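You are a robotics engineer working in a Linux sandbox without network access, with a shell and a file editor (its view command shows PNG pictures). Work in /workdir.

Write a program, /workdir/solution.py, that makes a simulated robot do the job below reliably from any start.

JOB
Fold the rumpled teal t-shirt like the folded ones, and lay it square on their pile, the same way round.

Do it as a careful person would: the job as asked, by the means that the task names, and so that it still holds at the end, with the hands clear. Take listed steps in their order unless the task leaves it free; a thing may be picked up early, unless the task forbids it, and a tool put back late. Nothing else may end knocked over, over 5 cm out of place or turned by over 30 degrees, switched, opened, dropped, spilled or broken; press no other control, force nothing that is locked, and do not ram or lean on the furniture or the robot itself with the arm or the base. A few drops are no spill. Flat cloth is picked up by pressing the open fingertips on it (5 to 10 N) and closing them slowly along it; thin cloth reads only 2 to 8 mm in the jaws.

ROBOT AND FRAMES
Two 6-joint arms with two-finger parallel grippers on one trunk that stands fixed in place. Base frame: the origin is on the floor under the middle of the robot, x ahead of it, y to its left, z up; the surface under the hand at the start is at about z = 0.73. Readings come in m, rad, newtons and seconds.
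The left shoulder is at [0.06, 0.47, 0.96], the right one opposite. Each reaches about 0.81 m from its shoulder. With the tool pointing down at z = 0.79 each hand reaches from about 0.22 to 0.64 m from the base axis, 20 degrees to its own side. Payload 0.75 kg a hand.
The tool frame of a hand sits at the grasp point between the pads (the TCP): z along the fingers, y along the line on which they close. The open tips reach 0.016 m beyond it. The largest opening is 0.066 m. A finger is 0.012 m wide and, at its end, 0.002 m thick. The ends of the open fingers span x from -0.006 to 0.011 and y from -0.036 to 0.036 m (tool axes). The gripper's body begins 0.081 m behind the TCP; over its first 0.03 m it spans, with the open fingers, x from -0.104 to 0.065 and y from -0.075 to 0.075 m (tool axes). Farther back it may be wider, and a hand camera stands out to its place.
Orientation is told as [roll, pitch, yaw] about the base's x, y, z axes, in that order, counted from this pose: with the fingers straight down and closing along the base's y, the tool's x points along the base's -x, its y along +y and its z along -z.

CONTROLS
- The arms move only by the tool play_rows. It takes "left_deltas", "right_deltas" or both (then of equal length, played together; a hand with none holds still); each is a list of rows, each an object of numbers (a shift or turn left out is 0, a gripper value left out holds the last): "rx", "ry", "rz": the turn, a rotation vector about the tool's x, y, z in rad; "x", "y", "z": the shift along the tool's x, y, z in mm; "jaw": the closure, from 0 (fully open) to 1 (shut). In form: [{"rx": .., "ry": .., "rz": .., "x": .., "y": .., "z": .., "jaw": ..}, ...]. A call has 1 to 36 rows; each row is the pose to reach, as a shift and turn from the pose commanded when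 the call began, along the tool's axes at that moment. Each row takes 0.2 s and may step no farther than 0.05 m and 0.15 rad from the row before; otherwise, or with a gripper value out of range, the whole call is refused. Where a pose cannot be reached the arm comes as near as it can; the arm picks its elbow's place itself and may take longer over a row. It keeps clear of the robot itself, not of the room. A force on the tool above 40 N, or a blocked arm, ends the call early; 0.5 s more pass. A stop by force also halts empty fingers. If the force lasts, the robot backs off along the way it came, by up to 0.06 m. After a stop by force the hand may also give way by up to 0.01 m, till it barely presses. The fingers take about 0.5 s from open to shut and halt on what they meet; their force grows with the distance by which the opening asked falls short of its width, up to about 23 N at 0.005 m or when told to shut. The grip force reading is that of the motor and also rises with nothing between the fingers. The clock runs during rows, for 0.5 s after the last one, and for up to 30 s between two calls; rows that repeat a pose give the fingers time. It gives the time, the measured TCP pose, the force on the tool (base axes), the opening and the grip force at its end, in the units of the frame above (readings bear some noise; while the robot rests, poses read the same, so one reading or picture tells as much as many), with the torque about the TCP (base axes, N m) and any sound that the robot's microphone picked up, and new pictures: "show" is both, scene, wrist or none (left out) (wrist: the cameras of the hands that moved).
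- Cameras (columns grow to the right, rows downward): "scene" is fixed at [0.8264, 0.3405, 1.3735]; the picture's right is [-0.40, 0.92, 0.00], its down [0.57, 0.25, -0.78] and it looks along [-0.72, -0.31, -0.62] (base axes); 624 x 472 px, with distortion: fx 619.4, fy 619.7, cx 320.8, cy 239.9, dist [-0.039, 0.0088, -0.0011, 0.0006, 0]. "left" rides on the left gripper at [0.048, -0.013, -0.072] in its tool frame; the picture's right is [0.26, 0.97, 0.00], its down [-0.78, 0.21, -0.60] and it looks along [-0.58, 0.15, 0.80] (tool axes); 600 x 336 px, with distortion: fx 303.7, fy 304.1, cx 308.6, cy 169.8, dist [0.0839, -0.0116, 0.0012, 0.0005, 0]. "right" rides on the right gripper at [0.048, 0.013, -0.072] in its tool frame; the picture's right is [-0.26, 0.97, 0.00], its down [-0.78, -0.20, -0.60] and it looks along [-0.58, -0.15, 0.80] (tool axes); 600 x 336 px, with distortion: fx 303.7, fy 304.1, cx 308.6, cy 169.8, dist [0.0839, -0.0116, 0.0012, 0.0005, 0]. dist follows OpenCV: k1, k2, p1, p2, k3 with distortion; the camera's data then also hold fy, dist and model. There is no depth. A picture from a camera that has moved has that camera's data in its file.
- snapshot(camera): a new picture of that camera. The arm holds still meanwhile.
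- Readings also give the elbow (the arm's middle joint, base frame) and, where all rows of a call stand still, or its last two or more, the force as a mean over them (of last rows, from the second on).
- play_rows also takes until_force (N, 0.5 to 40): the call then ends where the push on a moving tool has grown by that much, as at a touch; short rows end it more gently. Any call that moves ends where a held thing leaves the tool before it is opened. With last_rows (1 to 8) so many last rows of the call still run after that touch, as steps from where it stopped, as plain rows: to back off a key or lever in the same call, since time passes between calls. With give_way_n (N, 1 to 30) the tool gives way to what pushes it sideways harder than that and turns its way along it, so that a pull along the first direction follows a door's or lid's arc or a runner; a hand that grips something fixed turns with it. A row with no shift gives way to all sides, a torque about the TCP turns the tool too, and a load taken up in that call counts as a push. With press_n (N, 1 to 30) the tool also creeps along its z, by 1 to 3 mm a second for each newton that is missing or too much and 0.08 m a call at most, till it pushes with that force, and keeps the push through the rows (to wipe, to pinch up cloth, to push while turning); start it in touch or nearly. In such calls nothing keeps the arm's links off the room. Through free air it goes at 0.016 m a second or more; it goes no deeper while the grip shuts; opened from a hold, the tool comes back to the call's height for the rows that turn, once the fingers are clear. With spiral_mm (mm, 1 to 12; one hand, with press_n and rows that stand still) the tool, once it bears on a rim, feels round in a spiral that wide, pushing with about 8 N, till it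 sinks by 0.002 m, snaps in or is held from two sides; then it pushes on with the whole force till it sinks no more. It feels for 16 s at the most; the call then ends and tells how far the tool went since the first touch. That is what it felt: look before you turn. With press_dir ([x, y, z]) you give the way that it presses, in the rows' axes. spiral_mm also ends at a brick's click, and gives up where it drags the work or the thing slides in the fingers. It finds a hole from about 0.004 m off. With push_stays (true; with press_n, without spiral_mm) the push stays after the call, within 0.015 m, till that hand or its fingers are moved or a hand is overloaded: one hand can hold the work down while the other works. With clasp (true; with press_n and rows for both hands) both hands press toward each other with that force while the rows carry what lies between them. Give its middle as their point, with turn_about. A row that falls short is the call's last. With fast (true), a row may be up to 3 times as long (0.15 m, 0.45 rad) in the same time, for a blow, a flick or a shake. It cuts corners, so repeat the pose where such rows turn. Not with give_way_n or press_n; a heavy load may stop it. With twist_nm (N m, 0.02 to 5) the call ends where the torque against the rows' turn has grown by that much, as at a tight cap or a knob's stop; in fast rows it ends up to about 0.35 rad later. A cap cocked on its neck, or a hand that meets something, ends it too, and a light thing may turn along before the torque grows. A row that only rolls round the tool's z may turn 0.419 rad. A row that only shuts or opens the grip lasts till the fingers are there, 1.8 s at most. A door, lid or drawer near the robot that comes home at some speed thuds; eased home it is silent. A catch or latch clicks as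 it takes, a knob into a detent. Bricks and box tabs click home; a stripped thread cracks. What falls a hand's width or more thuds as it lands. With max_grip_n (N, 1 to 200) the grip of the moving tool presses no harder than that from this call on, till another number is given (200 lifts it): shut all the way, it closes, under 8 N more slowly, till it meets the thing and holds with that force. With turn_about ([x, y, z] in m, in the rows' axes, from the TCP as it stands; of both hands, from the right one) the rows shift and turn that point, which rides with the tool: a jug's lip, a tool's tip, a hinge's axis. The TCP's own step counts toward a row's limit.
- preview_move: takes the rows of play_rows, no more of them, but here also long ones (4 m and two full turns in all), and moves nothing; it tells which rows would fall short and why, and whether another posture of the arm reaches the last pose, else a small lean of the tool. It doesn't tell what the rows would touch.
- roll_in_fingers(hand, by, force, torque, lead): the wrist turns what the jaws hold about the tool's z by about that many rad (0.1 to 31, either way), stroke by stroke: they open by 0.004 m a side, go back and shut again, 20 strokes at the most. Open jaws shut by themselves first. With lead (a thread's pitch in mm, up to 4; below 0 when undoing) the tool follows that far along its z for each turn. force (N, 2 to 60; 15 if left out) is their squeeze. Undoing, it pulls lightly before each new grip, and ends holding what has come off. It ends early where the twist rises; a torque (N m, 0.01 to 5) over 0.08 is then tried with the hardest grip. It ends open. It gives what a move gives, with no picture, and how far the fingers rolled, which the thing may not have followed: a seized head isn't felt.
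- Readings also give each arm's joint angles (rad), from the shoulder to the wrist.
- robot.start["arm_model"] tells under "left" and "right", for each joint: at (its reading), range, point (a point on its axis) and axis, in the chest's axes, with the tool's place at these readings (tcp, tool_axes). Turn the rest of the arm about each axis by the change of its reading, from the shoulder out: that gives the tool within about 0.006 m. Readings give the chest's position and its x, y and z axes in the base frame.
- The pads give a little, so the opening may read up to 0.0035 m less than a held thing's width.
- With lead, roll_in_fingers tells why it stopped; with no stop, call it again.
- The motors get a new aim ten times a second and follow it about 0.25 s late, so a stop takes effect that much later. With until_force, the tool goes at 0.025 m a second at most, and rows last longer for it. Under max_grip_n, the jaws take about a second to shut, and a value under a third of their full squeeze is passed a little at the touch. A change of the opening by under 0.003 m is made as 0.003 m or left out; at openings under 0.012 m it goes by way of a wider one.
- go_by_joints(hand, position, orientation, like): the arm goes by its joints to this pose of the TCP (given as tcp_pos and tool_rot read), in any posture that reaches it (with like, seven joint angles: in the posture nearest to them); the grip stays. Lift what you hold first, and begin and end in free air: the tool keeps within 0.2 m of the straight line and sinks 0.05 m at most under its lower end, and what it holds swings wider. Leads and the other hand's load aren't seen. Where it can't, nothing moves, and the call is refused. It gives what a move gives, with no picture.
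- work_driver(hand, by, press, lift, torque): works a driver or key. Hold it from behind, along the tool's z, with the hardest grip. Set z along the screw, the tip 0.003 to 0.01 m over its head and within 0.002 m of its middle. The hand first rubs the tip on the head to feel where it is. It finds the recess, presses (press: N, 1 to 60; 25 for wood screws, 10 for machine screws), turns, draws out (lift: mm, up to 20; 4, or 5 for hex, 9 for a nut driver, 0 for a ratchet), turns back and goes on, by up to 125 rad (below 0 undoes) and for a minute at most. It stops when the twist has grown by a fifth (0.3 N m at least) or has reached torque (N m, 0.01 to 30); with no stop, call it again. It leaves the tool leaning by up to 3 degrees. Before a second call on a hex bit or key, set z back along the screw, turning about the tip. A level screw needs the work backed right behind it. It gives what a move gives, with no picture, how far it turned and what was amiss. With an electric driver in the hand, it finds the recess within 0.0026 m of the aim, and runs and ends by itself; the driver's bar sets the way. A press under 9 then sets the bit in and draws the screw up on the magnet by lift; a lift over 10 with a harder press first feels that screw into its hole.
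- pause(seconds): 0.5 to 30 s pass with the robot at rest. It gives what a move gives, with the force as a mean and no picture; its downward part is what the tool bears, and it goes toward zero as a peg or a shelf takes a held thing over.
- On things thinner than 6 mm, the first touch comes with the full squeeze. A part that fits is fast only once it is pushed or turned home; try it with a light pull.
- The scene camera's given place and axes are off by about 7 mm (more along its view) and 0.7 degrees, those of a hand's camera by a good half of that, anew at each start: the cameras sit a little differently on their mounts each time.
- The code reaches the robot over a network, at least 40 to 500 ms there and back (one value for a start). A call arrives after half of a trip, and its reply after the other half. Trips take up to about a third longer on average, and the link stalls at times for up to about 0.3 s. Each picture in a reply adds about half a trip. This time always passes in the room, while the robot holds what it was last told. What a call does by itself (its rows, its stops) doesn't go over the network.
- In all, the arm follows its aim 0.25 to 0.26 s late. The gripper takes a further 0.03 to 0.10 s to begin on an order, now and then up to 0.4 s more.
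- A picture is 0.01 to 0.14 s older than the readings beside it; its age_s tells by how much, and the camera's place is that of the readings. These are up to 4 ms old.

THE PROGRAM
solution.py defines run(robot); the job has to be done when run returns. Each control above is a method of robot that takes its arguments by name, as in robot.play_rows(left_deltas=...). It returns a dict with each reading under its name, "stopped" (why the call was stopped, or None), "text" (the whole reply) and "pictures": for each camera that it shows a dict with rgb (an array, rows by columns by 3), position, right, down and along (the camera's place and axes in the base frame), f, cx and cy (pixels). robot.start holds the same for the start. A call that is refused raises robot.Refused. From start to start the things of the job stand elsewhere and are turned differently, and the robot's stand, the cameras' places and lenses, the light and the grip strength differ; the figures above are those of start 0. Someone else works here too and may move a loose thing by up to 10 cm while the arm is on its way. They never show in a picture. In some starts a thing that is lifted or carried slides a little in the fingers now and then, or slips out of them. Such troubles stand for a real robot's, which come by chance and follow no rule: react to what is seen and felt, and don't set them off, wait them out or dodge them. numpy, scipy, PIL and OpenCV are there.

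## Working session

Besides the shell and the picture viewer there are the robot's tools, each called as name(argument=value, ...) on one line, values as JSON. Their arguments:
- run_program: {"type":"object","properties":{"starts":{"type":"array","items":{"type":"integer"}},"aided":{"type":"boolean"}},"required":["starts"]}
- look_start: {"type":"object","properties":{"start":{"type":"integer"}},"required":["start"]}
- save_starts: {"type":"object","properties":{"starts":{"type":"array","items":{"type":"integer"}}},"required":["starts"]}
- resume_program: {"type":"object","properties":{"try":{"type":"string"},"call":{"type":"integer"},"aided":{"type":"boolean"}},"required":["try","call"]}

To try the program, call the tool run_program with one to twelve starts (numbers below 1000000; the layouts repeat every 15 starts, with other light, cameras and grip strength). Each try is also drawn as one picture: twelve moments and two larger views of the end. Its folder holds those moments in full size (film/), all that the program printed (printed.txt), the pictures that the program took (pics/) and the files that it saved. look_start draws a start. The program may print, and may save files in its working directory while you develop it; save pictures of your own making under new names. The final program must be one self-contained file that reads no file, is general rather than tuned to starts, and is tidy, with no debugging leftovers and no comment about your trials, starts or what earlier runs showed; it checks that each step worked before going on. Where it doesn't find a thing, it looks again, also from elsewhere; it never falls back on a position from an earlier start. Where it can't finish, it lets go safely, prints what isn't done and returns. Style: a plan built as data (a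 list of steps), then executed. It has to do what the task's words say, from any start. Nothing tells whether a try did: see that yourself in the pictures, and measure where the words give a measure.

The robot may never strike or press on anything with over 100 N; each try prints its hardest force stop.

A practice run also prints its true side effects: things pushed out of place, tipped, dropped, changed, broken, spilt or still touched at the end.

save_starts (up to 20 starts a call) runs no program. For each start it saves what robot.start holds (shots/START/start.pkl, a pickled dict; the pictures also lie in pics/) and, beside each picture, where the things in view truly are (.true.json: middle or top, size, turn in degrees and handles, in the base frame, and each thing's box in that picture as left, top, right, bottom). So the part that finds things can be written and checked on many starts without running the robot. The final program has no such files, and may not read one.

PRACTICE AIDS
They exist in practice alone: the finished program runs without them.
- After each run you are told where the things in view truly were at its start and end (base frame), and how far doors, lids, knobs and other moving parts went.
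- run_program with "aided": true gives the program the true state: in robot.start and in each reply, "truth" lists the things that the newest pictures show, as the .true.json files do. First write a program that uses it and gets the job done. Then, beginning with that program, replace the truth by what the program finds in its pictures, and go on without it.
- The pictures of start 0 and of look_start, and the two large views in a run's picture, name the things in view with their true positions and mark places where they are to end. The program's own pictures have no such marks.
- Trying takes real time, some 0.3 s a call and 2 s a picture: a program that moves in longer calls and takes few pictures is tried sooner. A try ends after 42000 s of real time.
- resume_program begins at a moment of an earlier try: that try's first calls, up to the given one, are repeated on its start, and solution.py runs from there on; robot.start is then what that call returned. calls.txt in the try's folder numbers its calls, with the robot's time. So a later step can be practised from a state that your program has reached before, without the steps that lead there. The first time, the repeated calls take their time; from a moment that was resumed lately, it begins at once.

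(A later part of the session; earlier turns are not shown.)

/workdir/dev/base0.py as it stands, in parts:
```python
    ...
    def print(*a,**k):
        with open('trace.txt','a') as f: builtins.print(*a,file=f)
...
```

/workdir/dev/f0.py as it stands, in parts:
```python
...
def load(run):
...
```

View /workdir/start0/pics/000_scene.png

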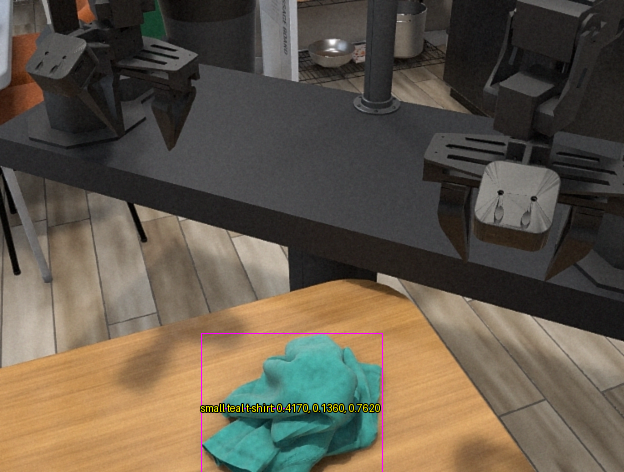

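View /workdir/runs/012_start113/film.png

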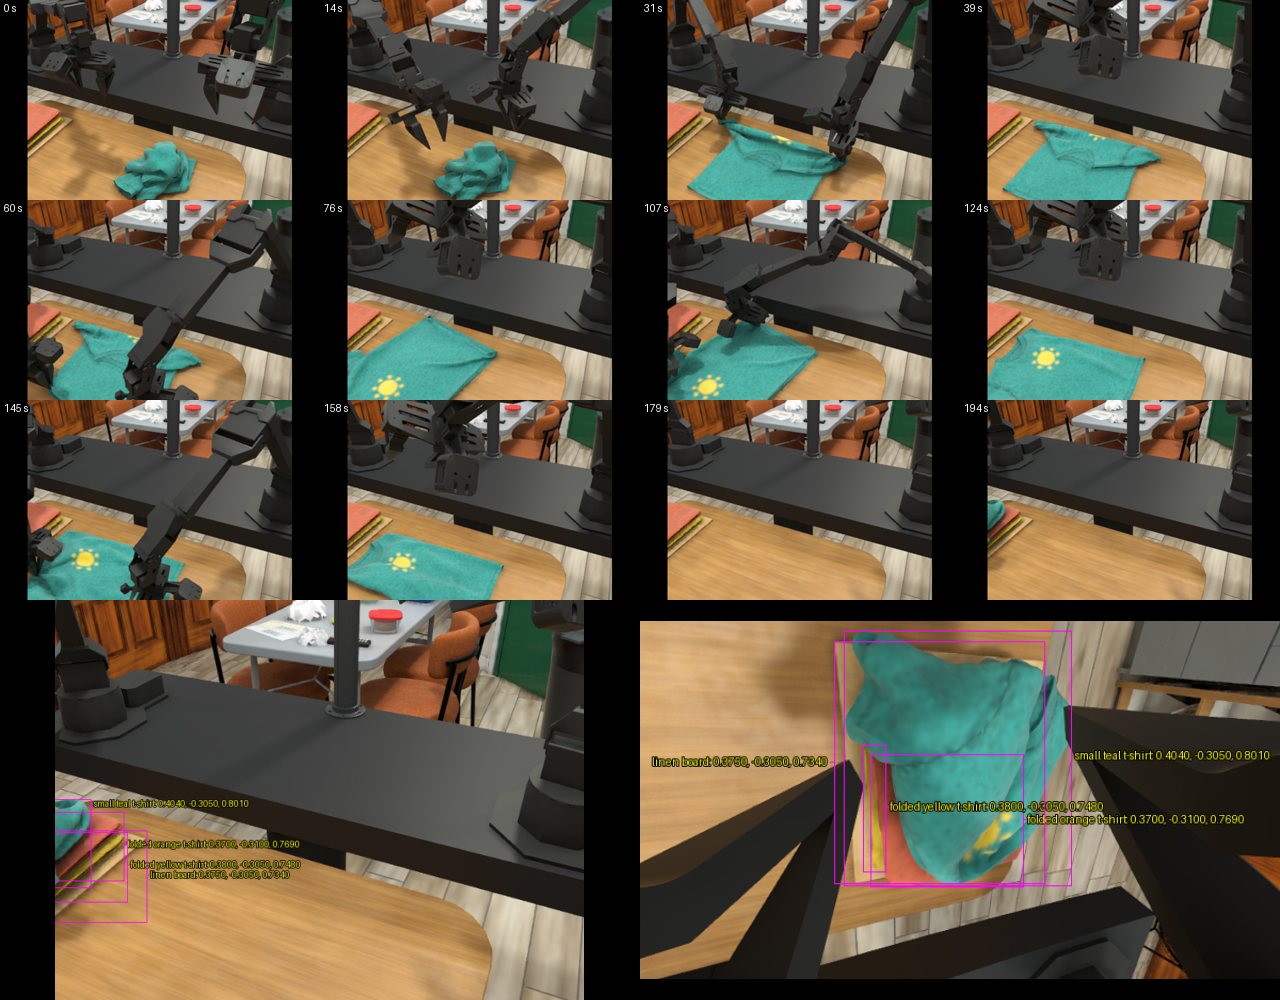

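```bash
cd /workdir; cat runs/012_start113/trace.txt | cut -c1-260; cat runs/012_start113/printed.txt; cat dev/f0.py
```

```text
[1] look n=11 t=2.9 real=10 l:[0.48 0.14 1.15] e=[-0.466  2.467  1.243] F=[-16.8, 7.2, -9.2] w=0.0659 r:[ 0.48 -0.14  1.15] e=[  3.615   0.685 -11.782] F=[20.4, 8.3, 8.9] w=0.0659 right left
[2] look n=6 t=5.4 real=20 l:[0.4 0.3 1.2] e=[ 9.633 -2.683 -6.642] F=[16.0, -4.8, 9.0] w=0.0659 r:[ 0.4 -0.3  1.2] e=[ 7.877 -0.179 -8.952] F=[15.4, 3.4, 9.6] w=0.0659 right left
[3] look n=5 t=7.6 real=29 l:[0.28 0.29 1.2 ] e=[ 4.917  0.012 -3.041] F=[11.1, 0.0, 6.8] w=0.0659 r:[ 0.28 -0.29  1.2 ] e=[ 4.424 -5.344 -2.007] F=[10.8, 0.9, 8.4] w=0.0659 right left
[4] shake_out n=19 t=13.9 real=47 l:[0.278 0.253 0.887] e=[4.351 0.95  3.708] F=[3.5, -1.3, 4.5] w=0.041 r:[0.417 0.112 0.889] e=[ 1.814 -3.453  3.014] F=[-11.8, -19.3, 0.7] w=0.0396
[5] shake_out n=4 t=15.6 real=55 l:[0.278 0.253 0.782] e=[ 5.282 -1.117  3.52 ] F=[0.9, -2.1, 4.2] w=0.041 r:[0.417 0.112 0.784] e=[2.914 1.469 9.833] F=[0.8, 1.5, 3.5] w=0.0396 right left
[6] shake_out n=6 t=23.9 real=423 l:[0.273 0.255 0.744] e=[ 5.78  -4.196  5.806] F=[-1.9, -0.1, 10.6] w=0.005 r:[0.414 0.111 0.739] e=[ 2.312  4.593 11.787] F=[0.9, 3.5, 6.9] w=0.0036
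[7] shake_out n=14 t=27.9 real=507 l:[0.605 0.296 1.073] e=[-3.974 -2.395  0.567] F=[-14.9, 3.5, -5.9] w=0.0043 r:[ 0.601 -0.146  1.07 ] e=[ -5.129   8.167 -21.715] F=[-0.6, 1.4, -6.9] w=0.0032
[8] shake_out n=11 t=30.9 real=570 l:[0.274 0.296 0.771] e=[ 6.591 -4.705  7.263] F=[1.9, -3.0, 5.3] w=0.0043 r:[ 0.273 -0.14   0.77 ] e=[-0.205 -0.794  7.229] F=[-4.3, -7.2, 1.9] w=0.0032
[9] shake_out n=6 t=33.6 real=619 l:[0.259 0.296 0.911] e=[ 0.222  3.305 -4.699] F=[-0.1, -0.8, -6.3] w=0.0302 r:[ 0.258 -0.14   0.91 ] e=[-2.499 -4.998 -9.296] F=[-0.9, -0.4, -6.7] w=0.0302
[10] look n=23 t=39.2 real=633 l:[0.48 0.14 1.15] e=[-1.166  0.467  1.243] F=[-12.5, 5.0, -7.4] w=0.0644 r:[ 0.48 -0.14  1.15] e=[-0.585 -4.615  4.218] F=[-17.6, -7.3, -11.0] w=0.0659 right left
[11] look n=6 t=41.6 real=641 l:[0.4 0.3 1.2] e=[ 6.333 -2.683 -5.342] F=[15.8, -3.4, 11.2] w=0.0644 r:[ 0.4 -0.3  1.2] e=[ 5.077 -2.879 -4.552] F=[15.1, 3.6, 8.7] w=0.0659 right left
[12] look n=5 t=43.8 real=646 l:[0.28 0.29 1.2 ] e=[ 2.517  0.112 -0.141] F=[9.8, -0.7, 7.8] w=0.0644 r:[ 0.28 -0.29  1.2 ] e=[ 2.324 -5.644  1.493] F=[10.4, -0.2, 8.3] w=0.0659 right left
[13] lay_flat n=21 t=50.3 real=659 l:[0.498 0.227 0.887] e=[-1.506  1.612  2.94 ] F=[-11.9, 7.9, 0.2] w=0.0364 r:[ 0.517 -0.059  0.889] e=[-2.704 -1.588  3.565] F=[-19.5, -15.2, -1.8] w=0.0364
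[14] lay_flat n=4 t=52.0 real=664 l:[0.498 0.227 0.782] e=[ 0.109 -1.509  8.546] F=[2.4, -1.0, 4.1] w=0.0364 r:[ 0.517 -0.059  0.784] e=[ 1.132  1.894 10.638] F=[4.5, 3.7, 3.6] w=0.0364 right left
[15] lay_flat n=6 t=60.3 real=783 l:[0.498 0.229 0.739] e=[ 1.472 -2.862  8.536] F=[-4.5, 1.7, 9.2] w=0.0032 r:[ 0.516 -0.061  0.738] e=[ 0.607  4.03  11.937] F=[-12.4, -9.1, 6.8] w=0.0032
[16] lay_flat n=16 t=64.5 real=851 l:[0.658 0.12  1.184] e=[-2.761 -1.359 -1.304] F=[-15.8, 11.8, -5.0] w=0.0025 r:[ 0.599 -0.17   1.188] e=[  5.274   2.189 -17.99 ] F=[18.3, 13.6, 8.5] w=0.0029
[17] lay_flat n=19 t=69.2 real=911 l:[0.274 0.201 0.766] e=[1.437 1.23  1.719] F=[-6.7, 7.0, 4.0] w=0.0025 r:[ 0.218 -0.086  0.764] e=[ 1.579 -1.108  6.809] F=[-7.3, -8.9, 3.7] w=0.0029
[18] lay_flat n=6 t=71.5 real=947 l:[0.26  0.204 0.906] e=[  0.596   2.942 -10.337] F=[1.2, -0.1, -7.6] w=0.0295 r:[ 0.203 -0.083  0.904] e=[  0.255  -4.782 -11.6  ] F=[-1.2, -0.9, -7.2] w=0.0299
[19] look n=18 t=76.0 real=958 l:[0.48 0.14 1.15] e=[-1.066 -1.333  0.743] F=[-17.3, 6.4, -10.2] w=0.0655 r:[ 0.48 -0.14  1.15] e=[-2.985 -3.815  3.518] F=[-12.1, -5.1, -5.3] w=0.0637 right left
[20] look n=6 t=78.5 real=964 l:[0.4 0.3 1.2] e=[ 7.333 -2.483 -3.542] F=[16.5, -3.9, 9.7] w=0.0655 r:[ 0.4 -0.3  1.2] e=[ 6.077 -2.679 -5.052] F=[17.0, 3.3, 9.6] w=0.0637 right left
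[21] look n=5 t=80.7 real=970 l:[0.28 0.29 1.2 ] e=[ 3.817  1.312 -1.441] F=[11.3, -0.7, 7.5] w=0.0655 r:[ 0.28 -0.29  1.2 ] e=[ 2.924 -6.144 -3.107] F=[10.7, -0.1, 8.5] w=0.0637 right left
[22] fold_side n=32 t=92.2 real=997 l:[ 0.219 -0.032  0.889] e=[ 4.103  1.837 -1.762] F=[-10.5, 19.4, -0.2] w=0.0346 r:[ 0.556 -0.129  0.889] e=[-3.111 -2.749  4.849] F=[-16.8, -13.9, -0.9] w=0.0356
[23] fold_side n=4 t=93.8 real=1003 l:[ 0.219 -0.032  0.784] e=[ 4.793 -2.441  3.257] F=[1.9, -3.7, 3.3] w=0.0346 r:[ 0.556 -0.129  0.784] e=[ 2.952  2.717 11.112] F=[4.2, 3.3, 3.4] w=0.0356 right left
[24] fold_side n=6 t=106.7 real=1239 l:[ 0.214 -0.029  0.746] e=[ 4.424 -1.298  1.853] F=[0.7, -0.4, 6.7] w=0.0018 r:[ 0.553 -0.132  0.738] e=[ 4.425  4.408 10.562] F=[1.1, 1.2, 6.9] w=0.0036
[25] fold_side n=17 t=111.0 real=1325 l:[0.57  0.257 1.072] e=[ -0.596  -7.979 -20.655] F=[15.2, -12.3, 3.3] w=0.0018 r:[ 0.604 -0.109  1.068] e=[-0.59  -0.434 -9.184] F=[-7.3, -9.1, -4.6] w=0.0032
[26] fold_side n=14 t=114.7 real=1382 l:[0.272 0.225 0.764] e=[1.77  0.041 4.305] F=[-4.9, 7.9, 3.1] w=0.0018 r:[ 0.303 -0.139  0.764] e=[3.146 3.644 7.831] F=[1.2, 2.9, 3.0] w=0.0032
[27] fold_side n=6 t=117.8 real=1416 l:[0.257 0.223 0.904] e=[ 0.167  1.451 -9.405] F=[0.2, -0.1, -7.1] w=0.0295 r:[ 0.288 -0.141  0.904] e=[  0.352  -4.251 -10.254] F=[0.3, -2.1, -7.2] w=0.0302
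[28] look n=25 t=123.7 real=1428 l:[0.48 0.14 1.15] e=[-2.466  0.067 -1.457] F=[-15.3, 6.7, -8.0] w=0.0659 r:[ 0.48 -0.14  1.15] e=[-2.385 -4.315  4.718] F=[-18.5, -6.6, -10.6] w=0.0659 right left
[29] look n=6 t=126.2 real=1435 l:[0.4 0.3 1.2] e=[ 9.033 -2.283 -7.842] F=[13.6, -3.3, 7.8] w=0.0659 r:[ 0.4 -0.3  1.2] e=[ 6.777 -1.879 -6.452] F=[16.4, 4.0, 9.8] w=0.0659 right left
[30] look n=5 t=128.4 real=1441 l:[0.28 0.29 1.2 ] e=[ 3.517 -0.488 -3.541] F=[11.1, -1.5, 7.1] w=0.0659 r:[ 0.28 -0.29  1.2 ] e=[ 2.224 -5.044 -1.407] F=[10.1, 0.6, 7.9] w=0.0659 right left
[31] tuck_side n=22 t=135.0 real=1453 l:[0.478 0.227 0.887] e=[-0.058  0.431  3.847] F=[-12.6, 7.7, -1.3] w=0.0364 r:[ 0.496 -0.124  0.887] e=[-1.288 -1.847  5.039] F=[-17.3, -13.1, -2.2] w=0.0346
[32] tuck_side n=4 t=136.7 real=1459 l:[0.478 0.227 0.782] e=[ 4.278 -1.362  8.677] F=[2.5, -1.6, 4.0] w=0.0364 r:[ 0.496 -0.124  0.782] e=[ 0.534  1.767 12.223] F=[2.5, 2.5, 4.7] w=0.0346 right left
[33] tuck_side n=6 t=145.4 real=1596 l:[0.474 0.229 0.738] e=[ 5.601 -1.671  9.182] F=[-3.2, 2.2, 8.4] w=0.0032 r:[ 0.496 -0.126  0.735] e=[ 1.466  3.53  13.276] F=[-2.4, -1.2, 10.0] w=0.004
[34] tuck_side n=8 t=147.9 real=1635 l:[0.405 0.231 0.844] e=[ -0.758   1.431 -11.724] F=[14.4, -7.9, -3.5] w=0.0032 r:[ 0.424 -0.135  0.844] e=[ 3.116 -0.675 -9.791] F=[13.7, 9.9, -3.1] w=0.0036
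[35] tuck_side n=5 t=149.8 real=1666 l:[0.5   0.236 0.764] e=[ 0.11  -0.648  4.218] F=[-19.8, 8.6, 3.2] w=0.0032 r:[ 0.512 -0.13   0.766] e=[2.831 2.691 7.143] F=[4.8, 3.8, 4.2] w=0.0036
[36] tuck_side n=6 t=152.9 real=1702 l:[0.512 0.238 0.904] e=[ -1.37    0.571 -19.431] F=[0.0, -1.3, -5.1] w=0.0302 r:[ 0.527 -0.13   0.906] e=[ -3.356  -0.313 -19.594] F=[-2.8, -1.3, -5.8] w=0.0295
[37] look n=21 t=158.0 real=1714 l:[0.48 0.14 1.15] e=[  8.834  -1.133 -16.857] F=[17.6, -6.6, 6.3] w=0.0644 r:[ 0.48 -0.14  1.15] e=[  3.515  -1.015 -13.482] F=[20.8, 8.8, 8.2] w=0.0659 right left
[38] look n=6 t=160.5 real=1722 l:[0.4 0.3 1.2] e=[ 6.633 -4.383 -6.942] F=[14.9, -4.5, 8.9] w=0.0644 r:[ 0.4 -0.3  1.2] e=[ 6.277 -2.079 -5.952] F=[15.8, 4.2, 10.0] w=0.0659 right left
[39] look n=5 t=162.7 real=1728 l:[0.28 0.29 1.2 ] e=[ 3.617  0.612 -0.141] F=[10.5, -0.8, 7.1] w=0.0644 r:[ 0.28 -0.29  1.2 ] e=[ 4.724 -3.844 -0.807] F=[11.5, 0.4, 7.4] w=0.0659 right left
[40] stack n=14 t=167.4 real=1738 r:[0.406 0.04  0.889] e=[ 0.448 -2.109  4.526] F=[-9.5, -19.8, -0.7] w=0.0659
[41] stack n=4 t=169.2 real=1744 r:[0.406 0.04  0.784] e=[ 3.067  3.75  10.633] F=[2.3, 4.7, 3.0] w=0.0659 right
[42] stack n=6 t=172.8 real=1791 r:[0.402 0.037 0.739] e=[ 4.601  3.955 12.678] F=[0.1, -1.8, 7.3] w=0.0036
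[43] stack n=27 t=179.1 real=1923 r:[ 0.522 -0.311  1.056] e=[  2.954   0.448 -11.915] F=[15.5, 3.4, 2.2] w=0.0036
[44] stack n=10 t=182.0 real=1986 r:[ 0.287 -0.319  0.809] e=[5.759 5.224 5.633] F=[0.9, 1.7, 2.8] w=0.0036
[45] stack n=6 t=184.2 real=2036 r:[ 0.272 -0.32   0.949] e=[-5.173  1.16  -5.767] F=[0.5, 1.8, -8.4] w=0.0306
[46] final n=9 t=187.0 real=2043 r:[ 0.389 -0.376  0.985] e=[-2.598  0.211  0.214] F=[-10.2, -6.3, -3.9] w=0.0659 right
[47] final n=16 t=191.3 real=2055 r:[ 0.293 -0.262  1.015] e=[-0.651  0.701 -1.652] F=[2.7, 10.1, 1.1] w=0.0659 right
[48] final n=8 t=194.1 real=2063 r:[ 0.473 -0.212  0.984] e=[-2.282 -2.225  2.506] F=[-13.0, -11.9, -5.2] w=0.0659 right
area 0.029 whole True hem False
area 0.096 whole True hem True
area 0.138 whole True hem True L 0.425 [158 160 160 160 161 167 218 238 190] [157 158 155 153 151 151 188 195 163]
area 0.114 whole True hem True L 0.427 [161 155 154 156 156 198 222 214 164] [115 115 117 117 115 111 107 109 105]
area 0.089 whole True hem False L 0.433 [113 114 110 110 108 103 101 101  97] [100 104 108 110 110 111 113 115 115]
import sys,pickle,time,glob,os
exec(''.join(open(f).read() for f in sorted(glob.glob('/workdir/src/p*.py'))))
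np.set_printoptions(precision=3,suppress=True,linewidth=170)
MEAN=[np.mean([pickle.load(open(f,'rb'))[k] for f in glob.glob('/workdir/dev/err_*.pkl')],0)*(np.arange(17)<11) for k in (0,1)]
def runs(pre): return sorted(glob.glob('/workdir/runs/'+pre+'*'),key=lambda r:(r[:17],int(r.split('start')[1].split('_')[0])))
def load(run):
    log=pickle.load(open(run+'/log.pkl','rb')); arms=[Arm('left',1),Arm('right',-1)]
    f=f"/workdir/dev/err_{run.split('start')[1].split('_')[0]}.pkl"; E=pickle.load(open(f,'rb')) if os.path.exists(f) else MEAN
    for a,e in zip(arms,E): a.errors=e.copy()
    if os.path.exists(run+'/state.pkl'):
        S=pickle.load(open(run+'/state.pkl','rb'))
        for a,e,f in zip(arms,S['errors'],S['fingers']): a.errors=e; a.fingers=f
    def views(*idx):
        out=[]
        for i in idx:
            o=log[i]
            for a in arms:
                if a.name in (o.get('pictures') or {}):
                    j=i
                    while a.name+'_tcp_pos' not in log[j]: j-=1
                    a.take_reading(log[j]); v=View(a,o['pictures'][a.name]); v.r,v.g,v.b=np.moveaxis(v.rgb,-1,0); out.append(v)
        return out
    return log,arms,views
class Tile:
    def __init__(s,views,c,half,z=0.735,n=500,label=''):
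        for v in views: v.r,v.g,v.b=np.moveaxis(v.rgb,-1,0)
        s.g=Grid(c-half*(1+1j),c+half*(1+1j),2*half/n); s.n=n
        s.im=np.ascontiguousarray(np.stack(mosaic(views,s.g,z,'b','g','r')[:3],-1)[:n,:n][::-1,::-1].astype(np.uint8)); s.text(label)
    def text(s,t,row=0): cv2.putText(s.im,t,(5,18+18*row),0,0.55,(255,255,255),2)
    def px(s,p): i=(p-s.g.low)/s.g.cell; return (int(round(s.n-1-i.imag)),int(round(s.n-1-i.real)))
    def dot(s,p,col=(0,0,255),r=3):
        for q in np.atleast_1d(p): cv2.circle(s.im,s.px(q),r,col,-1)
    def line(s,P,col=(0,0,255),closed=False): cv2.polylines(s.im,[np.array([s.px(p) for p in P])],closed,col,1)
def sheet(tiles,w=3,name='a'):
    t=[getattr(x,'im',x) for x in tiles]
    while len(t)%w: t.append(t[0]*0)
    cv2.imwrite(f'/workdir/viz/{name}.png',np.vstack([np.hstack(t[i:i+w]) for i in range(0,len(t),w)]))
def teal(o):
    t=[t for t in o.get('truth',[]) if 'teal' in t['name']]; return t[0] if t else None
def box(F): return F.middle+F.collar*(np.array([1,1,-1,-1])*F.length/2+1j*np.array([1,-1,-1,1])*F.width/2)
def state(run): return pickle.load(open(run+'/state.pkl','rb'))
```

```bash
cd /workdir; cat shots/1/pics/*right*.true.json 2>/dev/null | head -50; python - <<'E'
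import pickle
L=pickle.load(open('runs/012_start113/log.pkl','rb'))
for i in (1,2,39,48):
    for t in L[i].get('truth',[]): print(i,t)
E
```

```text
{"time_s": 0.0, "things": [{"name": "small teal t-shirt", "centre": [0.434, 0.141, 0.762], "corners": [[0.343, 0.207, 0.734], [0.463, 0.017, 0.738], [0.526, 0.082, 0.732], [0.38, 0.25, 0.733]], "top_z": 0.841, "own_corners": [[0.355, 0.149, 0.731], [0.428, 0.145, 0.731], [0.468, 0.036, 0.731], [0.392, 0.226, 0.731]], "lies_open": 0.21, "neck": [0.514, 0.105, 0.735], "box": [374, -11, 636, 171]}, {"name": "folded orange t-shirt", "centre": [0.421, -0.361, 0.769], "size": [0.189, 0.229, 0.021], "yaw": -91.0, "tilt": 0, "foot_top_z": [0.759, 0.78], "box": [-15, 49, 121, 245]}, {"name": "folded yellow t-shirt", "centre": [0.431, -0.36, 0.748], "size": [0.189, 0.229, 0.021], "yaw": -94.0, "tilt": 0, "foot_top_z": [0.736, 0.76], "box": [4, 51, 136, 196]}, {"name": "linen board", "centre": [0.426, -0.357, 0.734], "size": [0.21, 0.25, 0.008], "yaw": -92.0, "tilt": 0, "foot_top_z": [0.73, 0.738], "box": [-16, 15, 155, 187]}]}1 {'name': 'small teal t-shirt', 'centre': [0.351, 0.192, 0.762], 'corners': [[0.24, 0.217, 0.734], [0.426, 0.089, 0.739], [0.458, 0.173, 0.732], [0.258, 0.271, 0.733]], 'top_z': 0.841, 'own_corners': [[0.275, 0.168, 0.731], [0.343, 0.194, 0.731], [0.422, 0.108, 0.731], [0.279, 0.253, 0.731]], 'lies_open': 0.21, 'neck': [0.437, 0.19, 0.735]}
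1 {'name': 'folded orange t-shirt', 'centre': [0.37, -0.31, 0.769], 'size': [0.189, 0.229, 0.021], 'yaw': -89.0, 'tilt': 0, 'foot_top_z': [0.759, 0.78]}
1 {'name': 'folded yellow t-shirt', 'centre': [0.38, -0.305, 0.748], 'size': [0.189, 0.229, 0.021], 'yaw': -91.0, 'tilt': 0, 'foot_top_z': [0.736, 0.76]}
1 {'name': 'linen board', 'centre': [0.375, -0.305, 0.734], 'size': [0.21, 0.25, 0.008], 'yaw': -90.0, 'tilt': 0, 'foot_top_z': [0.73, 0.738]}
2 {'name': 'small teal t-shirt', 'centre': [0.351, 0.192, 0.762], 'corners': [[0.24, 0.217, 0.734], [0.426, 0.089, 0.739], [0.458, 0.173, 0.732], [0.258, 0.271, 0.733]], 'top_z': 0.841, 'own_corners': [[0.275, 0.168, 0.731], [0.343, 0.194, 0.731], [0.422, 0.108, 0.731], [0.279, 0.253, 0.731]], 'lies_open': 0.21, 'neck': [0.437, 0.19, 0.735]}
2 {'name': 'folded orange t-shirt', 'centre': [0.37, -0.31, 0.769], 'size': [0.189, 0.229, 0.021], 'yaw': -89.0, 'tilt': 0, 'foot_top_z': [0.759, 0.78]}
2 {'name': 'folded yellow t-shirt', 'centre': [0.38, -0.305, 0.748], 'size': [0.189, 0.229, 0.021], 'yaw': -91.0, 'tilt': 0, 'foot_top_z': [0.736, 0.76]}
39 {'name': 'small teal t-shirt', 'centre': [0.42, 0.023, 0.74], 'corners': [[0.294, 0.245, 0.74], [0.318, -0.151, 0.733], [0.522, -0.148, 0.739], [0.505, 0.255, 0.749]], 'top_z': 0.76, 'own_corners': [[0.48, 0.242, 0.742], [0.35, 0.242, 0.732], [0.404, -0.075, 0.741], [0.494, -0.048, 0.731]], 'lies_open': 0.6, 'neck': [0.432, -0.169, 0.732]}
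39 {'name': 'folded orange t-shirt', 'centre': [0.37, -0.31, 0.769], 'size': [0.189, 0.229, 0.021], 'yaw': -89.0, 'tilt': 0, 'foot_top_z': [0.759, 0.78]}
48 {'name': 'small teal t-shirt', 'centre': [0.404, -0.305, 0.801], 'corners': [[0.293, -0.349, 0.801], [0.445, -0.433, 0.787], [0.505, -0.211, 0.774], [0.312, -0.254, 0.795]], 'top_z': 0.842, 'own_corners': [[0.443, -0.237, 0.781], [0.469, -0.298, 0.801], [0.437, -0.316, 0.808], [0.5, -0.228, 0.77]], 'lies_open': 0.25, 'neck': [0.488, -0.337, 0.77]}
48 {'name': 'folded orange t-shirt', 'centre': [0.37, -0.31, 0.769], 'size': [0.189, 0.229, 0.021], 'yaw': -89.0, 'tilt': 0, 'foot_top_z': [0.759, 0.78]}
48 {'name': 'folded yellow t-shirt', 'centre': [0.38, -0.305, 0.748], 'size': [0.189, 0.229, 0.021], 'yaw': -91.0, 'tilt': 0, 'foot_top_z': [0.736, 0.76]}
48 {'name': 'linen board', 'centre': [0.375, -0.305, 0.734], 'size': [0.21, 0.25, 0.008], 'yaw': -90.0, 'tilt': 0, 'foot_top_z': [0.73, 0.738]}
```

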